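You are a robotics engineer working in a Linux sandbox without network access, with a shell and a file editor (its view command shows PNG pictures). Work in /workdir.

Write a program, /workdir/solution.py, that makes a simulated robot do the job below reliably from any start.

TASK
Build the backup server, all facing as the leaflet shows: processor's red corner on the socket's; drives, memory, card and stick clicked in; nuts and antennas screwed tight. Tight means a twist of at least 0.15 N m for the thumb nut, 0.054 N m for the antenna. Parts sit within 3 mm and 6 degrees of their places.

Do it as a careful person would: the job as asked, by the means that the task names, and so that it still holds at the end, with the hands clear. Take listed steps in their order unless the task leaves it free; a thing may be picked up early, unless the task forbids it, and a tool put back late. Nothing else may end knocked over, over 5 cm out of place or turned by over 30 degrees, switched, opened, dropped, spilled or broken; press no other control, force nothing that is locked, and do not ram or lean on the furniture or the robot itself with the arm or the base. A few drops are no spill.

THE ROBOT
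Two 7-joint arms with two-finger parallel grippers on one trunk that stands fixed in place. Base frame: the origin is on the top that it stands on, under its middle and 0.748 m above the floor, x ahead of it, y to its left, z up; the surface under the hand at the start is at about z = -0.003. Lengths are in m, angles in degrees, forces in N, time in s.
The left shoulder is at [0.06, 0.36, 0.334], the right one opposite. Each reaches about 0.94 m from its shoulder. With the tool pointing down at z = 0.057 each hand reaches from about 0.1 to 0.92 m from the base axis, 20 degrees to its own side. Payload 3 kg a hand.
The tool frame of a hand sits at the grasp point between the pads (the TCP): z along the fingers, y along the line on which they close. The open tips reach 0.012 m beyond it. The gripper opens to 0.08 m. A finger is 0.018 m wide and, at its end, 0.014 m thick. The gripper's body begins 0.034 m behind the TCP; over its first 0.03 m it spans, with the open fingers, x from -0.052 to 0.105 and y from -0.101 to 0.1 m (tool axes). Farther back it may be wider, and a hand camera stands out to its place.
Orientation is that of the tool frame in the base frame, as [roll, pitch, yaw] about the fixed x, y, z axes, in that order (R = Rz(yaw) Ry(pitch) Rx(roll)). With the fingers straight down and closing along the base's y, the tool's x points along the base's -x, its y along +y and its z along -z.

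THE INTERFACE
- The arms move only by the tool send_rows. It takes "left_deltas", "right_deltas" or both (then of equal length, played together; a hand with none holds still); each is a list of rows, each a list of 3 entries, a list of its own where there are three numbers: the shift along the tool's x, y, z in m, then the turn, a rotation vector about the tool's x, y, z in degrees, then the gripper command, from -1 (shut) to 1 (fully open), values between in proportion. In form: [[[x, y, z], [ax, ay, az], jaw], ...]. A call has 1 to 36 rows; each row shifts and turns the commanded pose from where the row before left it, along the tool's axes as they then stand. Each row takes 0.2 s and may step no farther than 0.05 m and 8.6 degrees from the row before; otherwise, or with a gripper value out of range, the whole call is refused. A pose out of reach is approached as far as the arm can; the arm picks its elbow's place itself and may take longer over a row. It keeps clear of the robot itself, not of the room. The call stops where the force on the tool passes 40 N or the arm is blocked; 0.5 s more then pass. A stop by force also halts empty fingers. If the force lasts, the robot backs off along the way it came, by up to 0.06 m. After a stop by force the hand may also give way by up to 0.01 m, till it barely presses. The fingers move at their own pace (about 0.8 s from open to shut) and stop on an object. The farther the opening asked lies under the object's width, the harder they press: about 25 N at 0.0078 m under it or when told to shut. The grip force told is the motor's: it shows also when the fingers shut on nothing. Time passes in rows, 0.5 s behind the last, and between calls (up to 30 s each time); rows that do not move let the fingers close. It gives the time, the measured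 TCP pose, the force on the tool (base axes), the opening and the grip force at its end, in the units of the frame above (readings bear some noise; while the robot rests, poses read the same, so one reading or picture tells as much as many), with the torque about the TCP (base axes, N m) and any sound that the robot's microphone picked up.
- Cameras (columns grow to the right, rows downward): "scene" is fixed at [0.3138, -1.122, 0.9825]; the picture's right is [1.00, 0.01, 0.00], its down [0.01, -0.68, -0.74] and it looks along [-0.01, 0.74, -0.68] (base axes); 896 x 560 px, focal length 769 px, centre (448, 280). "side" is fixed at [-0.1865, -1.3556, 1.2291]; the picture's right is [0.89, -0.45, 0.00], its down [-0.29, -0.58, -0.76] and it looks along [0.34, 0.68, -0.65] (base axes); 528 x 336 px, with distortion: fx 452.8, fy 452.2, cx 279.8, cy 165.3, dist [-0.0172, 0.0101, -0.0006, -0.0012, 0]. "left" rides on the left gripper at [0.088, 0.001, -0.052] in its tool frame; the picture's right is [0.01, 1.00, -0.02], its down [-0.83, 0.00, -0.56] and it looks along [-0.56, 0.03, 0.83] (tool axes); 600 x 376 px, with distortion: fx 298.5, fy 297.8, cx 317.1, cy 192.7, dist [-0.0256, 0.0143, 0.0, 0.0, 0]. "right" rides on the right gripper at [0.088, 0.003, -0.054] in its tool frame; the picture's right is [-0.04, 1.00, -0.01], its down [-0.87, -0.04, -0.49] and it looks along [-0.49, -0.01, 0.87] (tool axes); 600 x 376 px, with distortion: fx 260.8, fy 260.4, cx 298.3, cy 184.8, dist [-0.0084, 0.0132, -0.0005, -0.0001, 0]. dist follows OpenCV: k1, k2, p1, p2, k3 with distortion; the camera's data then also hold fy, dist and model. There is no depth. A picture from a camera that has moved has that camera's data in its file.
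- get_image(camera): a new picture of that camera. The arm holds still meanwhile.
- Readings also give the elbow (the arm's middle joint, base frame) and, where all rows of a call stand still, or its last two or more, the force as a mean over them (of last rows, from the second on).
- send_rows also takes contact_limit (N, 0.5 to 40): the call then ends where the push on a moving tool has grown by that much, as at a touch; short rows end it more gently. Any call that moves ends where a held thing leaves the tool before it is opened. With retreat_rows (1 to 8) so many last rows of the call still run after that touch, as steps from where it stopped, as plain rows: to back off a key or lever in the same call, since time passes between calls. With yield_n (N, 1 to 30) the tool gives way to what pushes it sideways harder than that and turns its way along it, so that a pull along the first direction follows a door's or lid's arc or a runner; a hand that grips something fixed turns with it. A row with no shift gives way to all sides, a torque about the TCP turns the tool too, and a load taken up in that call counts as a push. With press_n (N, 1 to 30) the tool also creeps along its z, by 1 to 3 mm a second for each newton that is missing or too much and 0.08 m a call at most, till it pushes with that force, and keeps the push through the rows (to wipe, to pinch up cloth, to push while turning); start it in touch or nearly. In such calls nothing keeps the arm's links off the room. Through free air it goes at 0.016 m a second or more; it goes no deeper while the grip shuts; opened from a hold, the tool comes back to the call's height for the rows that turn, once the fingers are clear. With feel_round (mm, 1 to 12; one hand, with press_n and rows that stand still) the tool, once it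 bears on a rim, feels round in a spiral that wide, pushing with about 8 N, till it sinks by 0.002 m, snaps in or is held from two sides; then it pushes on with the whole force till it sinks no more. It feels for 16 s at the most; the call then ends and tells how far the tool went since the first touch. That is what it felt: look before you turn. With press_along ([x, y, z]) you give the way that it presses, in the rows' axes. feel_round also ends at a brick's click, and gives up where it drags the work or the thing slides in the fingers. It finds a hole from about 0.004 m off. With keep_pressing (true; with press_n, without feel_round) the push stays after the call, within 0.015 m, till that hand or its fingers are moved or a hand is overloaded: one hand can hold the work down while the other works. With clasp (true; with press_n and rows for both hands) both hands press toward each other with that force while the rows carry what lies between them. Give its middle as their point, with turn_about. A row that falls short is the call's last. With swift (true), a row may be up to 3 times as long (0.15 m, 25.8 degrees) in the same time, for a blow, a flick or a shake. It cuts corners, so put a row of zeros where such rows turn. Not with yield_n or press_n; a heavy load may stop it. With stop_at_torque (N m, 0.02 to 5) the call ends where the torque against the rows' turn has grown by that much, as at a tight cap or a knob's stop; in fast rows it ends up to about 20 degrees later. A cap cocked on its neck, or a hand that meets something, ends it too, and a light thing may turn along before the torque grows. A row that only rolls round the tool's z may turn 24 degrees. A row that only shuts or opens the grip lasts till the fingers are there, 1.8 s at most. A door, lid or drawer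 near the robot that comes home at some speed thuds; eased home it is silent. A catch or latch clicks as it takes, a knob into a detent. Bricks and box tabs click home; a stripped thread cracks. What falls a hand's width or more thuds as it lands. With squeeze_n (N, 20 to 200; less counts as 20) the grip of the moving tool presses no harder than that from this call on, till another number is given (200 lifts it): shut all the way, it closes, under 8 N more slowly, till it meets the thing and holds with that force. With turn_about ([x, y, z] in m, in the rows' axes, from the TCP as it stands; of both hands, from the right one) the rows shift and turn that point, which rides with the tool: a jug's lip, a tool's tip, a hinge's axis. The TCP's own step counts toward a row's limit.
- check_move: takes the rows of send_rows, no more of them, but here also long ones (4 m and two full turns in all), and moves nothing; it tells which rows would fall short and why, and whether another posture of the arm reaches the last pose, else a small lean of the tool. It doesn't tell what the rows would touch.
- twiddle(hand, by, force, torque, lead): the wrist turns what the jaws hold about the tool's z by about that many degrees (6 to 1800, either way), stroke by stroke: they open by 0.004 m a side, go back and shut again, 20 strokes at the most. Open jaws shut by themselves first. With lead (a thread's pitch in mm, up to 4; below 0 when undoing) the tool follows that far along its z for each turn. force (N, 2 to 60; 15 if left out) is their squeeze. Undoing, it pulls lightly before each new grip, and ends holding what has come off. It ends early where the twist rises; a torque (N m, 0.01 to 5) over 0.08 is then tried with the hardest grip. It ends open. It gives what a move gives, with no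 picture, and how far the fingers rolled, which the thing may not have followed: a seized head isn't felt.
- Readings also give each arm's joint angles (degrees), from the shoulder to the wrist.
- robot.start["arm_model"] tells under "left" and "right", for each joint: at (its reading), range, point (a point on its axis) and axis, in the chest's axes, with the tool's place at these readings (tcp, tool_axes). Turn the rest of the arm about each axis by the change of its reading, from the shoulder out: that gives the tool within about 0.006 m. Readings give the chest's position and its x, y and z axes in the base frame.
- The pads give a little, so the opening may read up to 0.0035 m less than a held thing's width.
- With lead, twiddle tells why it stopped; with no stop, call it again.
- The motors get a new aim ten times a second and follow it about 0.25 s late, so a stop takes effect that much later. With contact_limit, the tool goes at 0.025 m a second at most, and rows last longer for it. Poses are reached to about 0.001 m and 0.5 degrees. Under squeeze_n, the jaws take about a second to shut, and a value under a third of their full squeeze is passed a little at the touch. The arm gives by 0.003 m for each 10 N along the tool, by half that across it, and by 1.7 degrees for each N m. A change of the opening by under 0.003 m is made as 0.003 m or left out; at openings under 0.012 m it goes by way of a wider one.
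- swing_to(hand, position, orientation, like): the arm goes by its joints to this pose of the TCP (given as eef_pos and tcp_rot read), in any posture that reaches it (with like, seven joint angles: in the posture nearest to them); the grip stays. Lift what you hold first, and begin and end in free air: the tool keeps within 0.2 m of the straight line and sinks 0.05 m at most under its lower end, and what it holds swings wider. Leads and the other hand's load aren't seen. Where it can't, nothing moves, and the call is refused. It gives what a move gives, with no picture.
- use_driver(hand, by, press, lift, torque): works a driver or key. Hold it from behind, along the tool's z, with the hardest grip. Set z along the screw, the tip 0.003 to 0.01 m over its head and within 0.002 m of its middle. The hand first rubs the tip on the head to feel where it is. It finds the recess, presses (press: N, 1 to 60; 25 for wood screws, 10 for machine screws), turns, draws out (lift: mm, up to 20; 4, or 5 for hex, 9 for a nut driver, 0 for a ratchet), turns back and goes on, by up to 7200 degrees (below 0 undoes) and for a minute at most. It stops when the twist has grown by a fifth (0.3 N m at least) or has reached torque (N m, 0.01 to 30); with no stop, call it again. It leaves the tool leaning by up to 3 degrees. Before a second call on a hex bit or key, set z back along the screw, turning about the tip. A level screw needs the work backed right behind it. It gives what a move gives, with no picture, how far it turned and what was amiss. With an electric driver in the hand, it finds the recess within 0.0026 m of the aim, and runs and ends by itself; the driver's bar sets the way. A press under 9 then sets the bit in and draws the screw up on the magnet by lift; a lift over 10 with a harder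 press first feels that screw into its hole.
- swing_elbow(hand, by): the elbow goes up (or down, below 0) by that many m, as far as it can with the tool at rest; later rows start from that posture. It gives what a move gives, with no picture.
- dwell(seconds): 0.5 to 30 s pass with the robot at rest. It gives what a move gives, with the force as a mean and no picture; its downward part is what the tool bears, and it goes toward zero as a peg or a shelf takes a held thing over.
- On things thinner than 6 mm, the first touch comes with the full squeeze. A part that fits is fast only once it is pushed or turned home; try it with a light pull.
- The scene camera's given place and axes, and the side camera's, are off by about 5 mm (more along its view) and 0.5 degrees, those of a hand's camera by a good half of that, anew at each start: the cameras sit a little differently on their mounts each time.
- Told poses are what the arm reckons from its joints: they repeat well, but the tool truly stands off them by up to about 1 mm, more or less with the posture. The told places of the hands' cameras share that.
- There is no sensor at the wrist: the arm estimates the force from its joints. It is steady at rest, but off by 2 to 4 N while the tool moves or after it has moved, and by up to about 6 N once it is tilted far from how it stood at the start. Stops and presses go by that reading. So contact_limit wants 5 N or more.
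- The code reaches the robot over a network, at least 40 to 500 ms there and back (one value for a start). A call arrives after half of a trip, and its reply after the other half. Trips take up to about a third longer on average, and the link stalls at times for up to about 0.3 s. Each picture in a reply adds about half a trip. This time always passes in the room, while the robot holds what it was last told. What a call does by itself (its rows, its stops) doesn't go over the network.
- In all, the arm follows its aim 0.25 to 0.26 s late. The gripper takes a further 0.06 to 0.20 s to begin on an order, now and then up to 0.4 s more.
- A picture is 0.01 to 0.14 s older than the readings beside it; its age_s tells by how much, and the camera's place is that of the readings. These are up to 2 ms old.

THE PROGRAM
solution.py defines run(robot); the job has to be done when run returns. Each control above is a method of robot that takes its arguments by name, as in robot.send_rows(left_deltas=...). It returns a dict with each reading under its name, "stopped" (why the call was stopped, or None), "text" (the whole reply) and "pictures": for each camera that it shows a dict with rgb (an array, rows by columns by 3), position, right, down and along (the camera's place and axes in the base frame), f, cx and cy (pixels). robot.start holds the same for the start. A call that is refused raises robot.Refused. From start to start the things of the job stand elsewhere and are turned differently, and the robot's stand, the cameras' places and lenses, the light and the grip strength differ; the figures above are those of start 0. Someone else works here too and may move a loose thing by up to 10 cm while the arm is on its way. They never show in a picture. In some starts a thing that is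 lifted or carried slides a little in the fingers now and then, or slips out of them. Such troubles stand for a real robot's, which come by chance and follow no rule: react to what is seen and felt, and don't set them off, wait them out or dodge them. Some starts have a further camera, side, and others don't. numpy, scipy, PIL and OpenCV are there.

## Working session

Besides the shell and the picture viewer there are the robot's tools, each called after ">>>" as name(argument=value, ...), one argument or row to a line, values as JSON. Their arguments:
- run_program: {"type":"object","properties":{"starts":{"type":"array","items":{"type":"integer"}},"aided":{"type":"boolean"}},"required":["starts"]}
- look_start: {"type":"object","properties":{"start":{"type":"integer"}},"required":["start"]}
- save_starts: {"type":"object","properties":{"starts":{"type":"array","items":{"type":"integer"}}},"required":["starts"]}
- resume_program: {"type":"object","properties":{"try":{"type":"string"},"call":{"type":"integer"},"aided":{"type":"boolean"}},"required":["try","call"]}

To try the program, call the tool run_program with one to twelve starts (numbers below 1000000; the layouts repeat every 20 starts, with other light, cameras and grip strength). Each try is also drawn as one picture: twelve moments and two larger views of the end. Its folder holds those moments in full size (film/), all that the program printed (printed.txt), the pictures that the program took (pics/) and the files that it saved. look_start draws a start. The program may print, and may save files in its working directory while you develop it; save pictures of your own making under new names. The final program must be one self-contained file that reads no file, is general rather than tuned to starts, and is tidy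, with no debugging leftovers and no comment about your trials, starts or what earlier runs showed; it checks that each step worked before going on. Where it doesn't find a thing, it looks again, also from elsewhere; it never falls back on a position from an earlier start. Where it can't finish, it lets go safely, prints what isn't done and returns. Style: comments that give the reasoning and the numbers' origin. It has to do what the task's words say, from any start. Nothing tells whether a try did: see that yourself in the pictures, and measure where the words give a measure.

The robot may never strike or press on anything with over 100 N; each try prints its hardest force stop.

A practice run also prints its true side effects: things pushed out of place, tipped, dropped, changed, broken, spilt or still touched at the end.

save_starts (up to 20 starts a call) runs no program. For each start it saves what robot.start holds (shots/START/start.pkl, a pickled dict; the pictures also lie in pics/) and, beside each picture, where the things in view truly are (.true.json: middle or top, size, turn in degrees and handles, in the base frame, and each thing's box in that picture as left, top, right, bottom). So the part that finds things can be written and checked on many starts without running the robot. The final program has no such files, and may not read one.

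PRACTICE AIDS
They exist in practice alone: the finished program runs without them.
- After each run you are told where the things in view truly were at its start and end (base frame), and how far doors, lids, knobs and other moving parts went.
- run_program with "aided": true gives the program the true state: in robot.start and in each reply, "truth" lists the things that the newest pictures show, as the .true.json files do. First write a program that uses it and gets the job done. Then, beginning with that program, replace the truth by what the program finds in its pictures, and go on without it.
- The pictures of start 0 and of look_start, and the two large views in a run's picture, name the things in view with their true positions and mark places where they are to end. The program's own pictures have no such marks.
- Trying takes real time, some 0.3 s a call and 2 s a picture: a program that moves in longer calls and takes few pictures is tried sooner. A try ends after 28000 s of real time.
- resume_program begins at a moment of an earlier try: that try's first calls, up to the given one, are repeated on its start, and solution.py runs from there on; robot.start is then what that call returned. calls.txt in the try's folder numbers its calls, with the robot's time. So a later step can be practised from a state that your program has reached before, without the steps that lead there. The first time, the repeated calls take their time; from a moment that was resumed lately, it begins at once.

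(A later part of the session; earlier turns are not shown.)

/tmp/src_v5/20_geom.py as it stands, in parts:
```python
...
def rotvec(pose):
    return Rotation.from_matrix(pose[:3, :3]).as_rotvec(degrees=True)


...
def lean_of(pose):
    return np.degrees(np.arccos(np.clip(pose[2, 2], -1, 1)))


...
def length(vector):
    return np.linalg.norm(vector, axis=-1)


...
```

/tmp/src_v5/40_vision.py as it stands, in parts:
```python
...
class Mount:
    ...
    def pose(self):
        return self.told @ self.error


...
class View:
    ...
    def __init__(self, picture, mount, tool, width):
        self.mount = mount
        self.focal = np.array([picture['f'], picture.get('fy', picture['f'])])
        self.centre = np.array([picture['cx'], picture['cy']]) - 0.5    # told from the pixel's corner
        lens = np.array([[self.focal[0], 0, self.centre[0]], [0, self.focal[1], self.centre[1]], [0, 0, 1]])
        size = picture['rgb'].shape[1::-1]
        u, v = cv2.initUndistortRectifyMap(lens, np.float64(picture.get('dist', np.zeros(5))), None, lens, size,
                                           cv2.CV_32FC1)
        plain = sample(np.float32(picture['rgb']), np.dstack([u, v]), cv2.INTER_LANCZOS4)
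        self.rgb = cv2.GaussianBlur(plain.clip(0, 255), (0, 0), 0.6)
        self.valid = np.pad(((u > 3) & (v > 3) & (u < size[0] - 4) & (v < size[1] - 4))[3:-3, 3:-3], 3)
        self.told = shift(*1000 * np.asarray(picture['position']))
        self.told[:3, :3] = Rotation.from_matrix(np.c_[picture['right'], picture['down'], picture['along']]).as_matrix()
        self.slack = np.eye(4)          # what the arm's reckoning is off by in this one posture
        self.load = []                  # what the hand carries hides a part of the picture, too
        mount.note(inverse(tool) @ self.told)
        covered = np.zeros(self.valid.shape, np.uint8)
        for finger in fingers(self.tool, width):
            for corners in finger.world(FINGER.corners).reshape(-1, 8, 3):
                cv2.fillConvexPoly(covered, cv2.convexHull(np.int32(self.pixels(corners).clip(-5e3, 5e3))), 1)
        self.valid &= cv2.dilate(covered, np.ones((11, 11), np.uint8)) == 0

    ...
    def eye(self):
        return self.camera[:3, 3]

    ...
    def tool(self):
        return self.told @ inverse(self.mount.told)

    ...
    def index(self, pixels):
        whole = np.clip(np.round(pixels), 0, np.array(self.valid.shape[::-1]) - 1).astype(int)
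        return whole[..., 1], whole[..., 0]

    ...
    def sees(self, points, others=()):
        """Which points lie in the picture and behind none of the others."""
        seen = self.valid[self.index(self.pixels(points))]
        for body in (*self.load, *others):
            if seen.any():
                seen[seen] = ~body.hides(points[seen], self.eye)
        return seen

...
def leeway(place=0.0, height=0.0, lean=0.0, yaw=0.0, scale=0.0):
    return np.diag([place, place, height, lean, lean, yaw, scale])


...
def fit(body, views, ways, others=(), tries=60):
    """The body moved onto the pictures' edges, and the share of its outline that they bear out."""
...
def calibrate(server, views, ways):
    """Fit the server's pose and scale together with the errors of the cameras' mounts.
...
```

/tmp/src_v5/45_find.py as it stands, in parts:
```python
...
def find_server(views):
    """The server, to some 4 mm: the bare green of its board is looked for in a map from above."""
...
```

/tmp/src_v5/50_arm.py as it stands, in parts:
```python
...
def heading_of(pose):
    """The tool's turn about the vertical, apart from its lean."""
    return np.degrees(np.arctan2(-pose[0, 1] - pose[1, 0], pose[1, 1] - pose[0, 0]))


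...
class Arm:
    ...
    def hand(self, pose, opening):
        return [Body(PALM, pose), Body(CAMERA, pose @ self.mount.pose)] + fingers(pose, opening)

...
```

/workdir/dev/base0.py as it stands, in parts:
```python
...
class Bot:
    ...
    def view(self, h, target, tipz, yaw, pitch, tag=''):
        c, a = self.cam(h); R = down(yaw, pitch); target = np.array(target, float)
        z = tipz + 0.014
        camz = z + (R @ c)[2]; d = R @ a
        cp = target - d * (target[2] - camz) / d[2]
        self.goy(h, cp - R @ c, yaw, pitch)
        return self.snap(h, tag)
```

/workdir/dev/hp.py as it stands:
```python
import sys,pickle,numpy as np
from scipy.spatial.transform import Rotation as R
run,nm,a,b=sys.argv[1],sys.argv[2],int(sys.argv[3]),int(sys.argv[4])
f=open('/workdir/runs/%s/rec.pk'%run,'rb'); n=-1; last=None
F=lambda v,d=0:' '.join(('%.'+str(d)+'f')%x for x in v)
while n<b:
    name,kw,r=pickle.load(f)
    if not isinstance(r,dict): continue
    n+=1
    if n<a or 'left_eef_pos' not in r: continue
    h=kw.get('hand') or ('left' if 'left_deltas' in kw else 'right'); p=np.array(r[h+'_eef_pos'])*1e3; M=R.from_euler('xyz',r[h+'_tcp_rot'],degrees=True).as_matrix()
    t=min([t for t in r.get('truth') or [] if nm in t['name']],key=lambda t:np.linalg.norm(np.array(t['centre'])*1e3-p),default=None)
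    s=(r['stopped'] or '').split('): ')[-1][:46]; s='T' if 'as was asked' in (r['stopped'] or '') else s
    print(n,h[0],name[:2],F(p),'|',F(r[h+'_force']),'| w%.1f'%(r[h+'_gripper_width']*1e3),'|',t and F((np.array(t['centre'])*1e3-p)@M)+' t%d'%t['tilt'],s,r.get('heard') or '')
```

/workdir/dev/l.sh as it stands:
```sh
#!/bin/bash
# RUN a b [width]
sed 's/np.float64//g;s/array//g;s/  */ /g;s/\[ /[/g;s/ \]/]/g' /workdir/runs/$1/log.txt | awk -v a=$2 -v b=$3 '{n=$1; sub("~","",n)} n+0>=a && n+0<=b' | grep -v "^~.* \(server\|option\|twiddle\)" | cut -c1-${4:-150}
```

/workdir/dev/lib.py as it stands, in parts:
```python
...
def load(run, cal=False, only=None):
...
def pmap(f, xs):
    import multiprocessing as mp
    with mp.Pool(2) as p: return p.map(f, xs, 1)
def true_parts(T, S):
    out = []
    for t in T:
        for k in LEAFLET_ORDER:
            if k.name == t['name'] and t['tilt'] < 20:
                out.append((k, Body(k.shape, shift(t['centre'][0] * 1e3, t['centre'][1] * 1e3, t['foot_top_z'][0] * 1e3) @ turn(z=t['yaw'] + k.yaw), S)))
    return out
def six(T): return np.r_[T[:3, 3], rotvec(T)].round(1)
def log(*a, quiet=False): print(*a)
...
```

```bash
cd /workdir && cat dev/sv.py; python3 dev/sv.py 033_start88 100 190; grep -a "server" runs/033_start88/log.txt | sed 's/np.float64//g;s/  */ /g' | head -12; cat src/40_vision.py
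```

```text
exec(open('/workdir/dev/lib.py').read())
run='/workdir/runs/'+sys.argv[1]; ns=[int(a) for a in sys.argv[2:]]
views,mounts,T=load(run,cal=True,only=ns); B=load.server; ims=[]
for v in views:
    t=[x for x in v.truth if x['name']=='backup server']; S=B
    if t: S=B.at(shift(*np.array(t[0]['centre'][:2])*1e3,B.pose[2,3])@turn(z=t[0]['yaw']))
    others=[b for k,b in true_parts(v.truth,B.scale)]
    S,sc=fit(S,[v],leeway(.5,.1,0,.3),others); print(v.n,six(S.pose),round(sc,2))
    ims.append(draw(v,[S],1,others=others))
sheet('a',ims,2)
100 [ 306.4 -147.6   -3.8    0.     0.   178.3] 0.78
100 server [ 305.2 -151.1 -3.4 -0. 0. 178.1] 1.04398634321148 16 leaflet [ 562.5 -156.3 2.6 0. 0. 3.4]
~122 server 1 [ 0.4 0.3 0. -0. 0. 0.1] [(0.76), (0.76)]
~124 server 2 [ 0.5 -0.1 -0.1 0. -0. -0.1] [(0.6), (0.6)]
146 server 2 [-2.1 -0.5 0.2 0. -0. -0.3] [(0.44), (0.52)]
173 server 2 [-0.1 -2.5 -0.4 -0. 0. 0.4] [(0.62), (0.65)]
178 server 1 [ 1.6 3.1 -0.1 -0. 0. 0. ] [(0.53), (0.66)]
1092 server 1 [-1.4 -1.9 -0.5 0. -0. -0.1] [(0.76), (0.76)]
~1094 server 2 [ 0. -0. -0.5 -0. 0. 0. ] [(0.61), (0.61)]
~1143 server 2 [-0. 0.8 -0.8 0. -0. -0.3] [(0.62), (0.62)]
~1151 server 1 [-0.2 -0.4 -0.5 -0. 0. 0.3] [(0.55), (0.55)]
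1182 server 2 [-0.1 0.3 -0.4 0. -0. -0.1] [(0.4), (0.4)]
~1190 server 1 [ 0.1 -0.1 -0.4 -0. 0. 0.1] [(0.56), (0.56)]


# ---------------------------------------------------------------------------------------------
# Pictures, and fitting shapes to the edges in them
# ---------------------------------------------------------------------------------------------

# Hues drift by some 20 degrees, so a colour is only a direction among the logarithms of R, G and B.
COLOURS = {'red': (1, -0.8, -0.2), 'teal': (-1, 0.7, 0.3), 'green': (-0.7, 1, -0.3), 'yellow': (0.3, 0.7, -1),
           'steel': (-1.1, -0.7, 2), 'warm': (1.2, 0.8, -2), 'black': (-0.3, -0.3, 0)}


def ramp(value, zero, one):
    return np.clip((value - zero) / (one - zero), 0, 1)


class Mount:
    """Where a camera sits on its hand: as told, and the error of that once it is measured."""

    def __init__(self):
        self.readings, self.told, self.error = [], np.eye(4), np.eye(4)
        self.white = np.full(3, 130.0)

    def note(self, reading):
        """The tool's angles are told to 0.1 degrees only, so the mean of many readings is kept."""
        if len(self.readings) < 12:
            self.readings.append(reading)
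            self.told = shift(*np.median(self.readings, axis=0)[:3, 3])
            self.told[:3, :3] = Rotation.from_matrix(np.array(self.readings)[:, :3, :3]).mean().as_matrix()

    @property
    def pose(self):
        return self.told @ self.error


def fingers(tool, width):
    return [Body(FINGER, tool @ turn(z=angle) @ shift(y=width / 2)) for angle in (0, 180)]


def sample(image, pixels, how=cv2.INTER_CUBIC):
    pixels = np.float32(pixels)
    return cv2.remap(image, pixels[..., 0], pixels[..., 1], how, borderMode=cv2.BORDER_REPLICATE)


class View:
    """A hand camera's picture, freed of distortion; what the fingers cover is not valid."""

    def __init__(self, picture, mount, tool, width):
        self.mount = mount
        self.focal = np.array([picture['f'], picture.get('fy', picture['f'])])
        self.centre = np.array([picture['cx'], picture['cy']]) - 0.5    # told from the pixel's corner
        lens = np.array([[self.focal[0], 0, self.centre[0]], [0, self.focal[1], self.centre[1]], [0, 0, 1]])
        size = picture['rgb'].shape[1::-1]
        u, v = cv2.initUndistortRectifyMap(lens, np.float64(picture.get('dist', np.zeros(5))), None, lens, size,
                                           cv2.CV_32FC1)
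        plain = sample(np.float32(picture['rgb']), np.dstack([u, v]), cv2.INTER_LANCZOS4)
        self.rgb = cv2.GaussianBlur(plain.clip(0, 255), (0, 0), 0.6)
        self.valid = np.pad(((u > 3) & (v > 3) & (u < size[0] - 4) & (v < size[1] - 4))[3:-3, 3:-3], 3)
        self.told = shift(*1000 * np.asarray(picture['position']))
        self.told[:3, :3] = Rotation.from_matrix(np.c_[picture['right'], picture['down'], picture['along']]).as_matrix()
        self.slack = np.eye(4)          # what the arm's reckoning is off by in this one posture
        self.load = []                  # what the hand carries hides a part of the picture, too
        mount.note(inverse(tool) @ self.told)
        covered = np.zeros(self.valid.shape, np.uint8)
        for finger in fingers(self.tool, width):
            for corners in finger.world(FINGER.corners).reshape(-1, 8, 3):
                cv2.fillConvexPoly(covered, cv2.convexHull(np.int32(self.pixels(corners).clip(-5e3, 5e3))), 1)
        self.valid &= cv2.dilate(covered, np.ones((11, 11), np.uint8)) == 0

    @property
    def camera(self):
        return self.told @ self.mount.error @ self.slack

    @property
    def eye(self):
        return self.camera[:3, 3]

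    @property
    def tool(self):
        return self.told @ inverse(self.mount.told)

    def pixels(self, points):
        seen = apply(inverse(self.camera), points)
        return seen[..., :2] / np.maximum(seen[..., 2:], 1e-3) * self.focal + self.centre

    def index(self, pixels):
        whole = np.clip(np.round(pixels), 0, np.array(self.valid.shape[::-1]) - 1).astype(int)
        return whole[..., 1], whole[..., 0]

    def tint(self, pixels, colour):
        """How much of that colour the picture has at the pixels: 0 for white."""
        rgb = sample(self.rgb, pixels, cv2.INTER_LINEAR) + 8        # keeps the grain out of the dark
        return np.maximum(np.log(rgb / np.float32(self.mount.white + 8)) @ np.float32(COLOURS[colour]), -1)

    def sees(self, points, others=()):
        """Which points lie in the picture and behind none of the others."""
        seen = self.valid[self.index(self.pixels(points))]
        for body in (*self.load, *others):
            if seen.any():
                seen[seen] = ~body.hides(points[seen], self.eye)
        return seen

    def outline(self, body, others=()):
        """The numbers of the body's edge points that show here."""
        shape = body.shape
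        towards = unit(body.local(self.eye) - shape.points)
        one, other = (towards * shape.one).sum(1), (towards * shape.other).sum(1)
        shown = np.flatnonzero(np.where(shape.crease, np.maximum(one, other) > 0.1, (one > 0) != (other > 0)))
        lifted = body.world(shape.points[shown] + 0.5 * (shape.one[shown] + shape.other[shown]))
        return shown[self.sees(lifted, [body, *others])]


class Edges:
    """What one picture shows across a body's outline, up to `reach` pixels to either side.

    For each point and each offset, `place` is the offset of the picture's edge next to it and
    `trust` (0 to 1) says how distinct that edge is.
    """

    def __init__(self, view, body, shown, reach):
        shape = body.shape
        points = body.world(shape.points[shown])
        pixels = view.pixels(points)
        along = view.pixels(body.world(shape.points[shown] + shape.along[shown])) - pixels
        self.share = np.minimum(length(along) * shape.share[shown] / 3, 1)      # 3 pixels make one measure
        along = unit(along)
        across = along[:, ::-1] * [-1, 1]
        offsets = np.arange(-2 * reach - 2, 2 * reach + 3) / 2
        strip = pixels[:, None] + offsets[:, None] * across[:, None]
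        colour = sum(sample(view.rgb, strip + step * along[:, None]) for step in (-1.2, 0, 1.2)) / 3
        slope = length(colour[:, 2:] - colour[:, :-2])
        before, here, after = slope[:, :-2], slope[:, 1:-1], slope[:, 2:]
        offsets = offsets[2:-2]
        place = offsets + 0.25 * np.clip((before - after) / (before - 2 * here + after - 1e-6), -1, 1)
        strength = here / (3 + 0.06 * colour[:, 2:-2].mean(2))                  # against grain and shading
        trust = (here >= before) * (here > after) * strength ** 2 / (strength ** 2 + 1)
        trust *= view.valid[view.index(strip[:, 2:-2])]
        nearness = np.float32(1 / (1 + (offsets[:, None] - offsets) ** 2))
        nearest = (trust[:, None, :] * nearness).argmax(2)
        self.place, self.trust = np.take_along_axis(place, nearest, 1), np.take_along_axis(trust, nearest, 1)
        # Pixels across the edge for each mm, degree or unit of scale of the body or the camera.
        seen = apply(inverse(view.camera), points)
        pull = np.c_[across * view.focal, -(across * view.focal * seen[:, :2]).sum(1) / seen[:, 2]] / seen[:, 2:]
        self.by_camera = -np.c_[pull, np.radians(np.cross(seen, pull))]
        pull, lever = pull @ view.camera[:3, :3].T, points - body.pose[:3, 3]
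        self.by_body = np.c_[pull, np.radians(np.cross(lever, pull)), (pull * lever).sum(1)]


def edges_of(body, views, others, reach):
    shown = [view.outline(body, others) for view in views]
    return [Edges(view, body, numbers, reach) for view, numbers in zip(views, shown) if len(numbers)]


def best_step(edges, ways, reach, tries):
    """The sum of the `ways` (rows of 7, one standard deviation each) that lays the outline on edges.

    Like edges lie side by side (fins, slots), so the robust fit starts from many random sums.
    """
    place, trust, share, moves = (np.concatenate([getattr(e, name) for e in edges])
                                  for name in ('place', 'trust', 'share', 'by_body'))
    moves = moves @ ways.T
    count, free = moves.shape
    squares = (moves[:, :, None] * moves[:, None, :]).reshape(count, -1)
    steps = np.random.default_rng(0).normal(size=(tries, free)) * np.linspace(0, 1.2, tries)[:, None] ** 0.3
    for width in (3, 2, 2, 1.5, 1.5, 1, 1, 1):
        offsets = steps @ moves.T
        at = np.arange(count), np.clip(np.round(2 * (offsets + reach)), 0, 4 * reach).astype(int)
        weight = share * trust[at] / (1 + ((place[at] - offsets) / width) ** 2) ** 2
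        stiffness = (weight @ squares).reshape(-1, free, free) + np.eye(free)
        steps = np.linalg.solve(stiffness, ((weight * place[at]) @ moves)[..., None])[..., 0]
    chosen = (weight.sum(1) - 0.5 * (steps ** 2).sum(1)).argmax()
    return steps[chosen] @ ways, weight[chosen].sum() / (share.sum() + 5)      # a few points prove little


def leeway(place=0.0, height=0.0, lean=0.0, yaw=0.0, scale=0.0):
    return np.diag([place, place, height, lean, lean, yaw, scale])


def leeway_about(frame, body, spread):
    """The ways in which a body may be off by so many mm along and degrees about the frame's axes."""
    lever, axes = body.pose[:3, 3] - frame[:3, 3], frame[:3, :3].T
    shifts = [np.r_[axis, 0, 0, 0, 0] for axis in axes]
    turns = [np.r_[np.cross(np.radians(axis), lever), axis, 0] for axis in axes]
    return np.array(shifts + turns) * np.array(spread)[:, None]


def best(fits):
    return max(fits, key=lambda pair: pair[1], default=(None, 0.0))


def fit(body, views, ways, others=(), tries=60):
    """The body moved onto the pictures' edges, and the share of its outline that they bear out."""
    rough = edges_of(body, views, others, 1)
    if not rough:
        return body, 0.0
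    doubt = np.percentile(length(np.vstack([e.by_body for e in rough]) @ ways.T), 90)
    score = 0.0
    for reach, count in ((int(min(3 + 2.5 * doubt, 20)), tries), (3, 1), (3, 1)):
        edges = edges_of(body, views, others, reach)
        if not edges:
            return body, 0.0
        step, score = best_step(edges, ways, reach, count)
        body = Body(body.shape, nudged(body.pose, step, body.pose[:3, 3]), body.scale * (1 + step[6]))
    return body, score


def calibrate(server, views, ways):
    """Fit the server's pose and scale together with the errors of the cameras' mounts.

    The mounts are told some 3 mm and 0.3 degrees off, far more than a slot's play. Each picture is
    first laid on the server by itself; the joint fit then hands that slack over to the mounts.
    """
    mounts = list(dict.fromkeys(view.mount for view in views))
    scores = []
    for view in views:
        alone, score = fit(server, [view], ways, tries=200)
        view.slack = view.slack @ inverse(view.camera) @ server.pose @ inverse(alone.pose) @ view.camera
        scores.append(score)
    used = [view for view, score in zip(views, scores) if score > 0.65 * np.median(scores)]
    first = 7 + 6 * len(mounts)
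    for loose in (8, 4, 2, 1, 1, 1, 1, 1):
        errors = [mount.error for mount in mounts] + [view.slack for view in used]
        state = np.concatenate([np.zeros(7)] + [np.r_[error[:3, 3], rotvec(error)] for error in errors])
        spread = np.r_[10, 10, 10, 1e-3, 1e-3, 5, 0.05, np.tile(np.repeat([3, 0.5], 3), len(mounts)),
                       np.tile(np.repeat([0.25, 0.05], 3), len(used)) * loose]
        stiffness, load = np.diag(spread ** -2), -state / spread ** 2
        for number, view in enumerate(used):
            for edges in edges_of(server, [view], (), 2):
                off = edges.place[:, 4]
                weight = edges.share * edges.trust[:, 4] / (1 + off ** 2) ** 2
                moves = np.c_[edges.by_body, edges.by_camera, edges.by_camera]
                at = np.r_[:7, 7 + 6 * mounts.index(view.mount) + np.r_[:6], first + 6 * number + np.r_[:6]]
                stiffness[np.ix_(at, at)] += moves.T @ (moves * weight[:, None])
                load[at] += moves.T @ (weight * off)
        step = np.linalg.solve(stiffness, load)
        server = Body(SERVER, nudged(server.pose, step, server.pose[:3, 3]), server.scale * (1 + step[6]))
        changes = [shift(*change[:3]) @ turn(*change[3:]) for change in step[7:].reshape(-1, 6)]
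        for mount, change in zip(mounts, changes):
            mount.error = mount.error @ change
        for view, change in zip(used, changes[len(mounts):]):
            view.slack = view.slack @ change
    for view in views:
        view.slack = np.eye(4)
    return server
```

```bash
cd /workdir && cat > dev/srv.py <<'E'
import sys,pickle,numpy as np
run,a,b=sys.argv[1],int(sys.argv[2]),int(sys.argv[3]); nm=sys.argv[4] if len(sys.argv)>4 else 'backup server'
f=open('/workdir/runs/%s/rec.pk'%run,'rb'); n=-1; last=None
while n<b:
    try: name,kw,r=pickle.load(f)
    except EOFError: break
    if not isinstance(r,dict): continue
    n+=1
    if n<a or not r.get('truth'): continue
    S=[((np.array(t['centre'])*1e3).round(1).tolist(),t['yaw'],t['tilt']) for t in r['truth'] if nm in t['name']]
    if S and S!=last: print(n,S); last=S
E
python3 dev/srv.py 033_start88 0 190; python3 dev/hp.py 033_start88 processor 114 140; cat dev/lib.py
```

```text
0 [([305.0, -149.0, 39.0], 178.0, 0)]
114 r se 292 94 44 | -2 -2 0 | w51.0 | 1 0 27 t0  
116 r se 291 94 29 | -2 -1 0 | w51.0 | -1 0 12 t0  
117 r se 291 94 29 | -2 -1 0 | w37.8 | -1 0 12 t0  
118 r se 291 94 52 | -3 -2 -2 | w37.8 | -0 -0 12 t0  
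119 r se 291 94 289 | -2 -2 -0 | w37.8 | -1 0 12 t0  
120 r sw 291 94 289 | -0 -2 -2 | w37.8 | -1 0 12 t0  
121 r se 392 -116 166 | -1 -1 -1 | w37.8 | -0 -0 12 t0  
123 r se 393 -117 55 | -1 -2 -1 | w37.8 | 0 -0 13 t4  
125 r se 393 -116 48 | -2 -1 1 | w37.8 | -0 0 13 t4  
126 r se 392 -116 39 | -0 -2 3 | w38.1 | -1 0 12 t1 T 
127 r se 392 -117 43 | -1 -2 -1 | w38.1 | -0 -0 12 t1  
128 r se 392 -116 39 | -3 -3 10 | w38.1 | -1 1 12 t1  
129 r se 392 -117 43 | -2 -1 -1 | w38.1 | -1 1 12 t1  
130 r se 392 -116 39 | -3 -2 10 | w38.1 | -1 0 12 t2  
131 r se 392 -117 43 | -1 -1 -1 | w38.1 | -0 0 11 t2  
132 r se 392 -117 39 | -2 -3 11 | w38.1 | -0 1 12 t2  
133 r se 393 -117 43 | -2 -1 -2 | w38.1 | -1 -0 12 t2  
134 r se 394 -116 38 | -3 -2 0 | w38.1 | -1 -0 12 t2 T 
135 r se 392 -116 43 | -2 -1 -1 | w38.1 | -0 -0 11 t2  
136 r se 391 -115 37 | -1 -1 4 | w38.1 | -1 0 11 t4  
137 r se 391 -115 36 | -2 -2 11 | w38.1 | -0 -0 10 t6  
138 r se 391 -115 36 | -1 3 -0 | w38.1 | -0 -0 10 t6  
139 r se 391 -115 36 | -3 -0 0 | w44.0 | -0 0 10 t6  
140 r se 391 -116 76 | -3 -1 -1 | w44.0 | 6 1 49 t6  
import glob, pickle, sys, time, os
os.environ['OPENBLAS_NUM_THREADS']='1'
for f in sorted(glob.glob('/workdir/src/*.py')): exec(compile(open(f).read(), f, 'exec'))
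cv2.setNumThreads(1)
np.set_printoptions(precision=2, suppress=True, linewidth=200)
def records(run):
    f = open(run + '/rec.pk', 'rb'); out = []
    while True:
        try: out.append(pickle.load(f))
        except Exception: break
    files = [p for p in sorted(glob.glob(run + '/pics/*.png'), key=lambda p: int(p.split('/')[-1].split('_')[0])) if not p.split('/')[-1].startswith('000')]; k = 0
    for name, kw, rep in out:
        if isinstance(rep, dict):
            for c, p in rep['pictures'].items():
                if name == 'start': p['file'] = run + '/pics/000_%s.png' % c
                elif k < len(files): p['file'] = files[k]; assert c in files[k], (c, files[k]); k += 1
    return out
def load(run, cal=False, only=None):
    mounts = {'left': Mount(), 'right': Mount()}; views = []; truth = {}
    if cal:
        P, S, M = pickle.load(open(run + '/cal.pk', 'rb'))[:3]; load.server = Body(SERVER, P, S)
        for h in M: mounts[h].error = M[h]
    for n, (name, kw, rep) in enumerate(records(run)):
        if not isinstance(rep, dict): continue
        if 'left_eef_pos' in rep: st = rep
        for t in rep.get('truth') or []:
            if 'centre' in t and not any(k[0] == t['name'] and length(np.subtract(k[1], t['centre'])) < .004 for k in truth): truth[t['name'], tuple(t['centre'])] = t
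        for h, p in rep['pictures'].items():
            if h in mounts and 'file' in p and (only is None or n in only or len(mounts[h].readings) < 12):
                T = shift(*np.array(st[h + '_eef_pos']) * 1000); T[:3, :3] = Rotation.from_euler('xyz', st[h + '_tcp_rot'], degrees=True).as_matrix()
                v = View({**p, 'rgb': cv2.imread(p['file'])[:, :, ::-1]}, mounts[h], T, st[h + '_gripper_width'] * 1000); v.hand = h; v.file = p['file']; v.truth = rep.get('truth'); v.state = st; v.n = n; views.append(v)
    return [v for v in views if only is None or v.n in only], mounts, list(truth.values())
def survey_run(s): return [r for r in glob.glob('/workdir/runs/00[789]_start%d' % s)][0]
def draw(view, bodies, sc=2, crop=None, others=(), gamma=0.6):
    im = cv2.resize((255 * (view.rgb[:, :, ::-1] / 255) ** gamma).astype(np.uint8), None, fx=sc, fy=sc, interpolation=cv2.INTER_CUBIC)
    for b in bodies:
        for u in view.pixels(b.world(b.shape.points[view.outline(b, [o for o in list(bodies) + list(others) if o is not b])])):
            cv2.circle(im, tuple(np.round(((u + 0.5) * sc - 0.5) * 16).astype(int).tolist()), 10, (255, 0, 255), -1, cv2.LINE_AA, 4)
    if crop: im = cv2.getRectSubPix(im, crop, tuple(np.clip(np.round(view.pixels(bodies[0].middle) * sc), 0, np.array(im.shape[1::-1]) - 1)))
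    return np.ascontiguousarray(im[::-1, ::-1])
def sheet(name, ims, cols):
    ims = list(ims)
    while len(ims) % cols: ims.append(np.zeros_like(ims[0]))
    cv2.imwrite('/workdir/v/%s.png' % name, np.vstack([np.hstack(ims[i:i + cols]) for i in range(0, len(ims), cols)]))
def pmap(f, xs):
    import multiprocessing as mp
    with mp.Pool(2) as p: return p.map(f, xs, 1)
def true_parts(T, S):
    out = []
    for t in T:
        for k in LEAFLET_ORDER:
            if k.name == t['name'] and t['tilt'] < 20:
                out.append((k, Body(k.shape, shift(t['centre'][0] * 1e3, t['centre'][1] * 1e3, t['foot_top_z'][0] * 1e3) @ turn(z=t['yaw'] + k.yaw), S)))
    return out
def six(T): return np.r_[T[:3, 3], rotvec(T)].round(1)
def log(*a, quiet=False): print(*a)
def true_error(*a): return ''
```

```bash
cd /workdir && cat > dev/calc.py <<'E'
exec(open('/workdir/dev/lib.py').read())
# per view: where the server is seen, against the truth
for nm in sys.argv[1:]:
    run='/workdir/runs/'+nm
    views,mounts,T=load(run,cal=True,only=range(0,200)); B=load.server
    print(nm,six(B.pose),round(B.scale,4),{h:six(m.error) for h,m in mounts.items()},[ (t['centre'],t['yaw'],t['size']) for t in T if t['name']=='backup server'][:1])
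    for v in views:
        if v.sees(B.corners).mean()>.3 and v.n>0:
            others=[b for k,b in true_parts(v.truth,B.scale)]
            S,sc=fit(B,[v],leeway(1.5,.1,0,.5),others,150); print(v.n,v.hand[0],round(heading_of(v.tool)),round(180-lean_of(v.tool)),v.tool[:3,3].round(),(S.pose-B.pose)[:2,3].round(1),round(sc,2),round(v.sees(B.corners).mean(),1))
E
python3 dev/calc.py 033_start88
```

```text
033_start88 [ 305.2 -151.1   -3.4   -0.     0.   178.1] 1.044 {'left': array([-0.7,  3.2, -1.9, -0. ,  0.4,  0.2]), 'right': array([ 1.6,  4.2,  1.9, -0.4,  0.3, -0.2])} [([0.305, -0.149, 0.039], 178.0, [0.292, 0.182, 0.084])]
2 r 0 0 [ 420. -401.  310.] [-0.5 -0.2] 0.87 0.5
21 l 0 38 [531. 273. 322.] [-0.8  0.3] 0.55 0.5
30 l 0 25 [293. 102. 253.] [ 1.1 -0.1] 0.6 1.0
33 l 0 32 [422. 103. 272.] [0.4 0.6] 0.63 0.8
36 l 0 38 [531. 104. 321.] [0.6 1. ] 0.65 0.8
42 r 0 25 [ 290. -437.  254.] [0.3 0.5] 0.83 0.8
45 r 0 32 [ 420. -437.  273.] [-0.3  0.1] 0.85 1.0
48 r 0 38 [ 529. -437.  323.] [-0.5 -0.3] 0.81 0.9
51 r 0 38 [ 530. -268.  324.] [ 0.3 -0.3] 0.75 0.8
54 r 0 32 [ 420. -267.  274.] [0.1 0.2] 0.76 1.0
57 r 0 25 [ 290. -267.  254.] [-0.4  0. ] 0.76 0.6
60 r 0 25 [290. -97. 255.] [0.1 0.3] 0.72 1.0
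63 r 0 32 [419. -98. 274.] [-0.4 -0.9] 0.7 0.9
66 r 0 38 [528. -97. 323.] [0.3 0. ] 0.68 0.8
69 r 40 33 [ 344. -133.  225.] [0.9 0.6] 0.78 1.0
72 r -35 13 [ 284. -157.  211.] [-1.2  0.4] 0.77 0.9
75 r 49 4 [ 274. -200.  184.] [0.8 0.7] 0.8 0.9
78 r 131 13 [ 316. -159.  211.] [1.4 2.6] 0.77 1.0
81 r -144 7 [ 342. -116.  181.] [-0.7  2.8] 0.74 0.9
88 l -65 33 [ 341. -194.  223.] [-0.6  0.9] 0.65 1.0
91 l 10 13 [ 289. -138.  209.] [0.9 0.5] 0.71 1.0
94 l -75 5 [ 304. -105.  182.] [-1.   0.6] 0.65 1.0
97 l -155 13 [ 315. -170.  209.] [-0.6  2.3] 0.65 0.9
100 l 120 7 [ 311. -211.  180.] [1.2 3.5] 0.78 1.0
122 r -2 10 [ 392. -117.  166.] [-0.4 -0.3] 0.76 0.6
124 r -2 10 [ 393. -117.   55.] [-1.  -0.2] 0.62 0.4
143 r -2 10 [ 380. -115.  100.] [-0.4 -0.1] 0.69 0.6
146 r 78 10 [ 374. -115.  134.] [1.2 1.2] 0.69 0.6
154 r 99 0 [ 393. -118.  136.] [1.4 1.7] 0.73 0.8
157 r 179 0 [ 394. -117.  101.] [-0.   3.1] 0.75 0.8
160 r 178 10 [ 396. -115.   52.] [0.3 3.4] 0.64 0.5
170 r 178 0 [ 395. -116.  194.] [-0.1  3.1] 0.74 1.0
173 r 98 0 [ 395. -117.  194.] [1.4 1.7] 0.75 0.8
178 r -2 10 [ 394. -113.  143.] [-0.3 -0.3] 0.74 0.6
188 r 0 30 [ 371. -206.  256.] [-0.1 -0.1] 0.77 1.0
191 r 0 37 [ 499. -206.  313.] [0.5 0. ] 0.76 0.9
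194 r 0 37 [ 500. -116.  314.] [0.4 0. ] 0.71 0.9
197 r 0 30 [ 371. -114.  256.] [0.1 0. ] 0.76 0.9
```

```bash
cd /workdir && cat > dev/calt.py <<'E'
exec(open('/workdir/dev/lib.py').read())
src=open('/workdir/src/40_vision.py').read(); src=src[src.index('def calibrate'):]
src=src.replace("    used = [","    print([round(float(s),2) for s in scores]); [print('  ',v.n,six(v.slack)) for v in views if V]\n    used = [").replace("    for view in views:\n        view.slack = np.eye(4)","    print('slack',[round(float(length(v.slack[:3,3])),1) for v in views],[round(float(length(rotvec(v.slack))),2) for v in views])\n    for view in views:\n        view.slack = np.eye(4)")
exec(src); V=0
run='/workdir/runs/'+sys.argv[1]
views,mounts,T=load(run,only=range(3,101))
sweep=views[:18]; around=views[18:]
server=find_server(sweep); print(six(server.pose),server.scale)
around+=[v for v in sweep if v.sees(server.corners).mean()>.9]; print([v.n for v in around])
for ways in (leeway(4, 8, 0.3, 1.5), leeway(0.7, 1, 0.1, 0.2),leeway(2, 2, 0.1, 0.4),leeway(0.7, 1, 0.1, 0.2)):
    server=calibrate(server,around,ways); print(six(server.pose),round(server.scale,4),{h:six(m.error) for h,m in mounts.items()})
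E
python3 dev/calt.py 033_start88
```

```text
[ 300. -156.   -4.    0.    0.  178.] 1.05
[69, 72, 75, 78, 81, 88, 91, 94, 97, 100, 30, 45, 48, 54, 60, 63]
[0.79, 0.77, 0.81, 0.41, 0.47, 0.65, 0.71, 0.67, 0.51, 0.47, 0.63, 0.86, 0.81, 0.73, 0.72, 0.7]
slack [0.7, 1.8, 1.7, 10.9, 1.6, 1.2, 2.1, 1.1, 1.3, 3.2, 0.8, 0.2, 0.2, 0.2, 0.8, 0.6] [0.12, 0.24, 0.2, 0.7, 0.2, 0.16, 0.26, 0.06, 0.16, 0.36, 0.19, 0.12, 0.09, 0.08, 0.06, 0.14]
[ 304.5 -152.7   -5.    -0.     0.   178. ] 1.0424 {'left': array([-1.8,  4. ,  0.9,  0. ,  0.4,  0.3]), 'right': array([ 0.4,  2.5,  3.6, -0.4,  0.3, -0. ])}
[0.79, 0.77, 0.81, 0.6, 0.52, 0.65, 0.71, 0.67, 0.5, 0.54, 0.63, 0.86, 0.81, 0.76, 0.72, 0.7]
slack [0.7, 1.0, 0.7, 1.1, 1.2, 0.7, 0.7, 1.1, 1.1, 0.8, 0.5, 0.2, 0.1, 0.1, 0.4, 0.4] [0.08, 0.17, 0.12, 0.21, 0.13, 0.1, 0.08, 0.03, 0.14, 0.15, 0.12, 0.1, 0.07, 0.04, 0.03, 0.09]
[ 305.2 -151.1   -3.4   -0.     0.   178.1] 1.044 {'left': array([-0.7,  3.2, -1.9, -0. ,  0.4,  0.2]), 'right': array([ 1.6,  4.2,  1.9, -0.4,  0.3, -0.2])}
[0.79, 0.77, 0.81, 0.78, 0.76, 0.65, 0.71, 0.67, 0.66, 0.8, 0.63, 0.86, 0.81, 0.76, 0.72, 0.7]
slack [0.2, 0.3, 0.6, 0.4, 0.4, 0.3, 0.2, 0.3, 0.4, 0.6, 0.4, 0.1, 0.2, 0.1, 0.3, 0.5] [0.03, 0.15, 0.05, 0.07, 0.13, 0.04, 0.06, 0.09, 0.1, 0.12, 0.14, 0.09, 0.08, 0.03, 0.04, 0.11]
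[ 305.2 -149.2   -3.3   -0.     0.   178.2] 1.0444 {'left': array([ 0.7,  2.5, -2.6, -0.1,  0.4,  0.1]), 'right': array([ 3.2,  4.6,  2. , -0.4,  0.3, -0.2])}
[0.79, 0.77, 0.81, 0.78, 0.76, 0.65, 0.71, 0.67, 0.66, 0.8, 0.63, 0.86, 0.81, 0.76, 0.72, 0.7]
slack [0.2, 0.3, 0.6, 0.4, 0.4, 0.3, 0.2, 0.3, 0.4, 0.6, 0.4, 0.1, 0.2, 0.1, 0.3, 0.5] [0.03, 0.15, 0.05, 0.07, 0.13, 0.04, 0.06, 0.09, 0.1, 0.12, 0.14, 0.08, 0.08, 0.03, 0.04, 0.11]
[ 305.2 -149.2   -3.3   -0.     0.   178.2] 1.0444 {'left': array([ 0.7,  2.5, -2.6, -0.1,  0.4,  0.1]), 'right': array([ 3.2,  4.6,  2. , -0.4,  0.3, -0.2])}
```

```bash
cd /workdir && cat > dev/calt.py <<'E'
exec(open('/workdir/dev/lib.py').read())
def one(run):
    n=int([l for l in open(run+'/log.txt') if ' server [' in l][0].split()[0])
    views,mounts,T=load(run,only=range(3,n+1))
    sweep=[v for v in views if abs(heading_of(v.tool))<1.5]; around=[v for v in views if v not in sweep]
    server=find_server(sweep)
    around+=[v for v in sweep if v.sees(server.corners).mean()>.9]
    P, S, M = pickle.load(open(run + '/cal.pk', 'rb'))[:3]; out=[]; t=time.time()
    for ways in (leeway(4, 8, 0.3, 1.5), leeway(4, 4, 0.2, 1),leeway(2, 2, 0.1, 0.4),leeway(2, 2, 0.1, 0.4)):
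        server=calibrate(server,around,ways); out.append(np.r_[server.pose[:3,3],mounts['left'].error[:3,3],mounts['right'].error[:3,3]])
    old=np.r_[P[:3,3],M['left'][:3,3],M['right'][:3,3]]
    sc=[fit(server,[v],leeway(.5,.3,0,.1))[1] for v in around]
    return '%s old %.1f rounds %s scores %.2f %.2f  %ds'%(run[-11:],abs(old-out[-1]).max(),[round(float(abs(o-out[-1]).max()),1) for o in out[:-1]],min(sc),np.median(sc),time.time()-t)
print(*pmap(one,sys.argv[1:]),sep='\n')
E
nproc; ls -d runs/0[23]* | tr '\n' ' '; time python3 dev/calt.py runs/033_*
```

```text
2
runs/020_start45 runs/020_start46 runs/020_start48 runs/020_start51 runs/020_start56 runs/020_start59 runs/021_start46 runs/022_start56 runs/023_start56 runs/024_start56 runs/025_start56 runs/026_start51 runs/027_start60 runs/027_start65 runs/027_start66 runs/027_start68 runs/027_start71 runs/027_start72 runs/027_start76 runs/027_start79 runs/028_start76 runs/029_start76 runs/030_start76 runs/031_start76 runs/032_start68 runs/033_start81 runs/033_start83 runs/033_start88 runs/033_start89 runs/033_start91 runs/033_start92 runs/033_start95 runs/033_start96 033_start81 old 1.4 rounds [2.7, 0.0, 0.0] scores 0.67 0.80  6s
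033_start83 old 0.0 rounds [0.0, 0.0, 0.0] scores 0.68 0.76  6s
033_start88 old 1.9 rounds [3.5, 0.0, 0.0] scores 0.61 0.75  5s
033_start89 old 0.0 rounds [0.4, 0.0, 0.0] scores 0.72 0.80  4s
033_start91 old 0.0 rounds [0.0, 0.0, 0.0] scores 0.63 0.72  6s
033_start92 old 0.0 rounds [0.0, 0.0, 0.0] scores 0.64 0.73  7s
033_start95 old 0.0 rounds [0.0, 0.0, 0.0] scores 0.66 0.78  6s
033_start96 old 0.0 rounds [1.4, 0.0, 0.0] scores 0.63 0.73  6s
real	0m33.046s
user	1m2.581s
sys	0m0.539s
```

```bash
cd /workdir && python3 dev/calt.py runs/020_* runs/027_*; bash dev/l.sh 033_start81 90 137 140 | grep -a "memory\|server"; python3 dev/hp.py 033_start81 memory 164 236 | awk 'NR<14 || NR>50'
```

```text
020_start45 old 0.0 rounds [0.0, 0.0, 0.0] scores 0.72 0.77  6s
020_start46 old 0.0 rounds [0.0, 0.0, 0.0] scores 0.63 0.78  6s
020_start48 old 0.0 rounds [0.0, 0.0, 0.0] scores 0.71 0.77  5s
020_start51 old 0.0 rounds [0.0, 0.0, 0.0] scores 0.61 0.76  7s
020_start56 old 0.0 rounds [0.0, 0.0, 0.0] scores 0.70 0.77  5s
020_start59 old 0.0 rounds [0.0, 0.0, 0.0] scores 0.69 0.78  5s
027_start60 old 0.0 rounds [0.0, 0.0, 0.0] scores 0.63 0.73  7s
027_start65 old 0.0 rounds [0.0, 0.0, 0.0] scores 0.74 0.81  7s
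027_start66 old 0.0 rounds [0.0, 0.0, 0.0] scores 0.76 0.81  4s
027_start68 old 0.0 rounds [0.0, 0.0, 0.0] scores 0.74 0.78  5s
027_start71 old 0.0 rounds [0.0, 0.0, 0.0] scores 0.54 0.67  6s
027_start72 old 0.0 rounds [0.0, 0.0, 0.0] scores 0.65 0.77  8s
027_start76 old 0.0 rounds [0.0, 0.0, 0.0] scores 0.74 0.81  5s
027_start79 old 0.0 rounds [0.0, 0.0, 0.0] scores 0.59 0.71  7s
100 server [398.3 -67.2 -0.7 -0. 0. 92.3] 1.0317450715020546 18 leaflet [515.7 -60.8 -1.2 0. 0. 1.1]
100 found memory module 0.44 0 (([0.65, 0.44]), ([223.7, 317. , 8.2, 0. , 0. , 86.2]), '[0.9 1.8 -0.7] y-1 t0')
100 found memory module 0.41 0 (([0.5 , 0.41]), ([221. , 316.7, 1.2, 0. , 0. , 86.5]), '[1.4 -0.9 6.3] y-1 t0')
122 server 1 [-0.4 1.4 -0.4 -0. 0. 0.1] [(0.82), (0.82)]
137 == memory module [221. 317. 18.] 246s
164 r se 221 318 64 | 0 2 1 | w80.0 | 8 0 39 t0  
166 r se 220 318 34 | -1 1 2 | w80.0 | 4 -0 10 t0  
167 r se 220 318 35 | -0 2 2 | w70.0 | 3 -0 10 t0  
168 r se 220 318 58 | -1 1 0 | w70.0 | 3 -1 10 t0  
169 r se 345 -156 181 | -2 0 1 | w70.0 | 1 -0 10 t0  
171 r se 345 -154 71 | -1 0 0 | w70.0 | -0 0 11 t1  
173 r se 345 -155 66 | -2 -1 2 | w70.0 | 1 -0 11 t1  
174 r se 345 -154 55 | -3 3 6 | w70.0 | 1 -1 11 t1  
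175 r se 345 -154 60 | -1 0 0 | w70.0 | 1 -1 11 t1  
176 r se 345 -154 55 | -2 0 7 | w70.0 | 1 0 11 t1  
177 r se 344 -155 60 | -1 1 1 | w70.0 | 0 -1 11 t1  
178 r se 345 -154 54 | -1 1 8 | w70.0 | 1 -1 10 t0  
179 r se 345 -155 60 | -1 1 1 | w70.0 | -0 -1 11 t0  
217 r se 345 -154 60 | -1 1 -1 | w69.6 | 3 -0 10 t16  
218 r se 345 -154 55 | -1 1 1 | w69.6 | 3 -0 10 t16 the force on the tool passed its limit at 40 N 
219 r se 344 -155 61 | -1 0 1 | w69.6 | 3 -1 10 t16  
220 r se 344 -155 52 | -1 1 -0 | w69.6 | 3 -1 10 t17  
221 r se 342 -155 47 | -5 1 4 | w69.6 | 3 -1 10 t17  
222 r se 342 -155 46 | -4 0 4 | w69.6 | 3 -0 9 t17  
223 r se 342 -155 45 | -5 0 4 | w69.6 | 3 -1 10 t17  
224 r se 342 -155 44 | -5 -0 4 | w69.6 | 3 -0 10 t17  
225 r se 341 -155 44 | -5 -0 4 | w69.6 | 3 -1 10 t17  
226 r se 341 -155 44 | -5 -0 10 | w69.6 | 3 -1 9 t17  
227 r se 341 -155 44 | -1 2 13 | w69.6 | 3 -1 9 t17  
228 r se 341 -155 44 | 2 1 9 | w69.6 | 3 -1 9 t17  
229 r se 341 -155 44 | -2 0 24 | w69.6 | 3 -1 9 t17  
230 r se 341 -155 43 | 2 1 15 | w69.6 | 3 -1 10 t18  
231 r se 341 -155 43 | -2 1 28 | w69.6 | 3 -1 9 t18  
232 r se 341 -155 43 | -3 2 30 | w69.6 | 3 -0 10 t19  
233 r se 342 -155 43 | -1 4 31 | w69.6 | 3 -0 9 t19  
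234 r se 341 -155 44 | -0 1 6 | w69.6 | 3 -0 9 t20  
235 r se 341 -155 44 | -1 1 1 | w75.6 | 31 -1 21 t68  
236 r se 342 -155 96 | -1 1 -0 | w75.6 | 55 -3 79 t56  
```

```bash
cd /workdir && bash dev/l.sh 033_start91 130 420 140 | grep -av "found\|untwist"; echo; bash dev/l.sh 033_start96 135 260 140; echo; bash dev/l.sh 033_start89 140 185 140
```

```text
~135 seated [0.2 -0.6 0.3] 0.5 0.52 true [-0.3 0.3 -0.5] y1 t0
135 == memory module [119. 245. 19.] 221s
135 option (136, (4.1)) right w 3 lean 20 along 0
136 option (167, (4.1)) right w 3 lean 20 along 0
137 option (169, (10.3)) right w 3 lean 20 along -16
~145 located 2 [-0.2 -0.6 -0.4 0. 0. -0.2] 0.65 0.27 0 [0. 0.4 -0.1] y0 t0 
~148 pre 0.56 [0. 0.4 -0.1] y0 t0
~150 width 2.3 3.0 31.1 [-0.8 0.7 1.5]
225 entered 35 [-0.7 -0.5 0.6] [-1. -0.1 4.4] [1.5 -0.4 3.7]
239 pushed 14 ((-1.9), 33) ((-1.9), 34) ((-1.9), 33) [-2.4 -0.9] [-2.3 -0.3 -1.9 -0.2 0.4 0.2] 
248 seated [0.6 -0.1 0.5] 0.8 0.4 true [2.6 1.3 2.5] y1 t10
248 TROUBLE it is not home
251 == memory module [232. -18. 30.] 388s
258 TROUBLE the hand fell short
259 == memory module [232. -18. 30.] 411s
269 width 64.2 63.5 30.7 [-0.2 1.6 5.6]
283 pushed 14 ((-2.1), 33) ((-2.1), 33) ((-2.1), 32) [-2.9 1.5] [-0.5 0.6 -2.1 0.3 1. 0.2] 
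292 seated [-2. 0. 3.] 8.0 0.7 true [3. 1.1 2.7] y1 t8
292 TROUBLE it is not home
295 == memory module [232. -17. 33.] 465s
~304 width 63.8 63.5 30.9 [-0.6 0.9 4.8]
328 STOP stopped in row 2 (left hand): the force on the tool passed its limit at 42 N (the readings are from after the None [231. -18. 40.]
328 TROUBLE stopped in row 2 (left hand): the force on the tool passed its limit at 42 N (th
337 seated [-0.6 -0.3 3.3] 7.7 0.72 true [0.5 1. 2.8] y0 t8
337 == memory module [232. -17. 33.] 512s
346 width 64.2 63.5 31.1 [0.1 1.3 0.9]
366 pushed 20 ((-1.6), 32) ((-1.6), 32) ((-1.6), 32) [-2. 2.] [-0.2 1.7 -1.6 0.2 1. 0.1] 
375 seated [-1.8 -0.5 3.9] 9.6 0.77 true [1.6 1.3 2.7] y0 t9
375 TROUBLE it is not home
378 == memory module [232. -18. 34.] 561s
~387 width 63.8 63.5 30.4 [-1. -0.1 4.8]
400 STOP stopped in row 2 (left hand): the force on the tool passed its limit at 63 N (the readings are from after the None [232. -18. 40.]
400 TROUBLE stopped in row 2 (left hand): the force on the tool passed its limit at 63 N (th
409 seated [1.2 -0.8 3.8] 6.4 0.71 true [-1. -0.1 3.8] y0 t6
409 == memory module [232. -18. 34.] 596s
~418 width 63.8 63.5 31.1 [1.8 -2. 2.5]

~144 located 2 [-0.1 0.5 -0.1 0. 0. 0.1] 0.72 0.27 0 [-0.2 0. 0.1] y0 t0 
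~147 pre 0.83 [-0.2 0. 0.1] y0 t0
~149 width 65.0 65.0 27.4 [0.5 0.7 -1.3]
168 STOP stopped in row 5 (right hand): the force on the tool passed its limit at 44 N (the readings are from after the None [201. 30. 44.]
174 STOP stopped in row 5 (right hand): the force on the tool passed its limit at 40 N (the readings are from after the None [201. 31. 44.]
180 entered 13 [-0.2 0.9 0.2] [-0.3 0.6 -0.3] [-0.4 -0.2 -1.2]
~190 pushed 10 ((3.0), 19) ((0.9), 16) ((0.2), 18) [0.2 -3.2] [-0.6 -0.5 0.2 -0.1 0. -0.2] snap
193 == memory module [344. 312. 15.] 310s
~201 located 2 [-0. 0.5 -0.7 0. 0. 0.1] 0.74 0.27 0 [-0. 0.1 0.1] y0 t0 
~204 pre 0.82 [-0. 0.1 0.1] y0 t0
~206 width 65.0 65.0 28.4 [-0.3 1.2 0.7]
~213 entered 1 [-0.5 -0. -2.]
~222 pushed 9 ((3.2), 19) ((2.0), 17) ((0.3), 19) [-0.4 -4.4] [0.1 0.3 0.3 -0.1 -0. 0.2] snap
225 == network card [217. -420. 22.] 362s
~227 untwist 120 [3. 11. 59. 157. -30. 20. 12.] [59. -26. 11. 152. 6. 54. -14.]
227 option (277, (3.3)) right w 5 lean 55 along 0
~235 broadside
~238 located 3 [-0. -0.4 -0.6 0. 0. 0.2] 0.64 0.27 0 [0.1 0.9 0.4] y0 t1 [0.0, -0.24]
~241 pre 0.73 [0.1 0.9 0.4] y0 t1
~243 width 4.6 5.2 28.1 [-0.6 1.1 0.2]
245 TROUBLE the hand fell short
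246 == network card [217. -420. 22.] 413s
~252 entered 1 [0.2 -0.5 -1.5]

~147 located 2 [-0.1 -0.3 0.2 0. -0. 0.] 0.73 0.27 0 [0.6 0.6 -0.5] y0 t0 
~150 pre 0.83 [0.6 0.6 -0.5] y0 t0
~152 width 70.3 70.0 26.7 [2.3 0.5 0.2]
161 TROUBLE the hand fell short
163 == memory module [164. 91. 57.] 263s
171 TROUBLE the hand fell short
177 == memory module [283. 391. 36.] 290s
185 located 2 [0. 0. 0. 0. 0. 0.] 0.27 0.4 0 [-0.9 -0.2 -17.] y0 t0 
185 MOVED memory module [-0.9 -0.2 -17.] y0 t0
```

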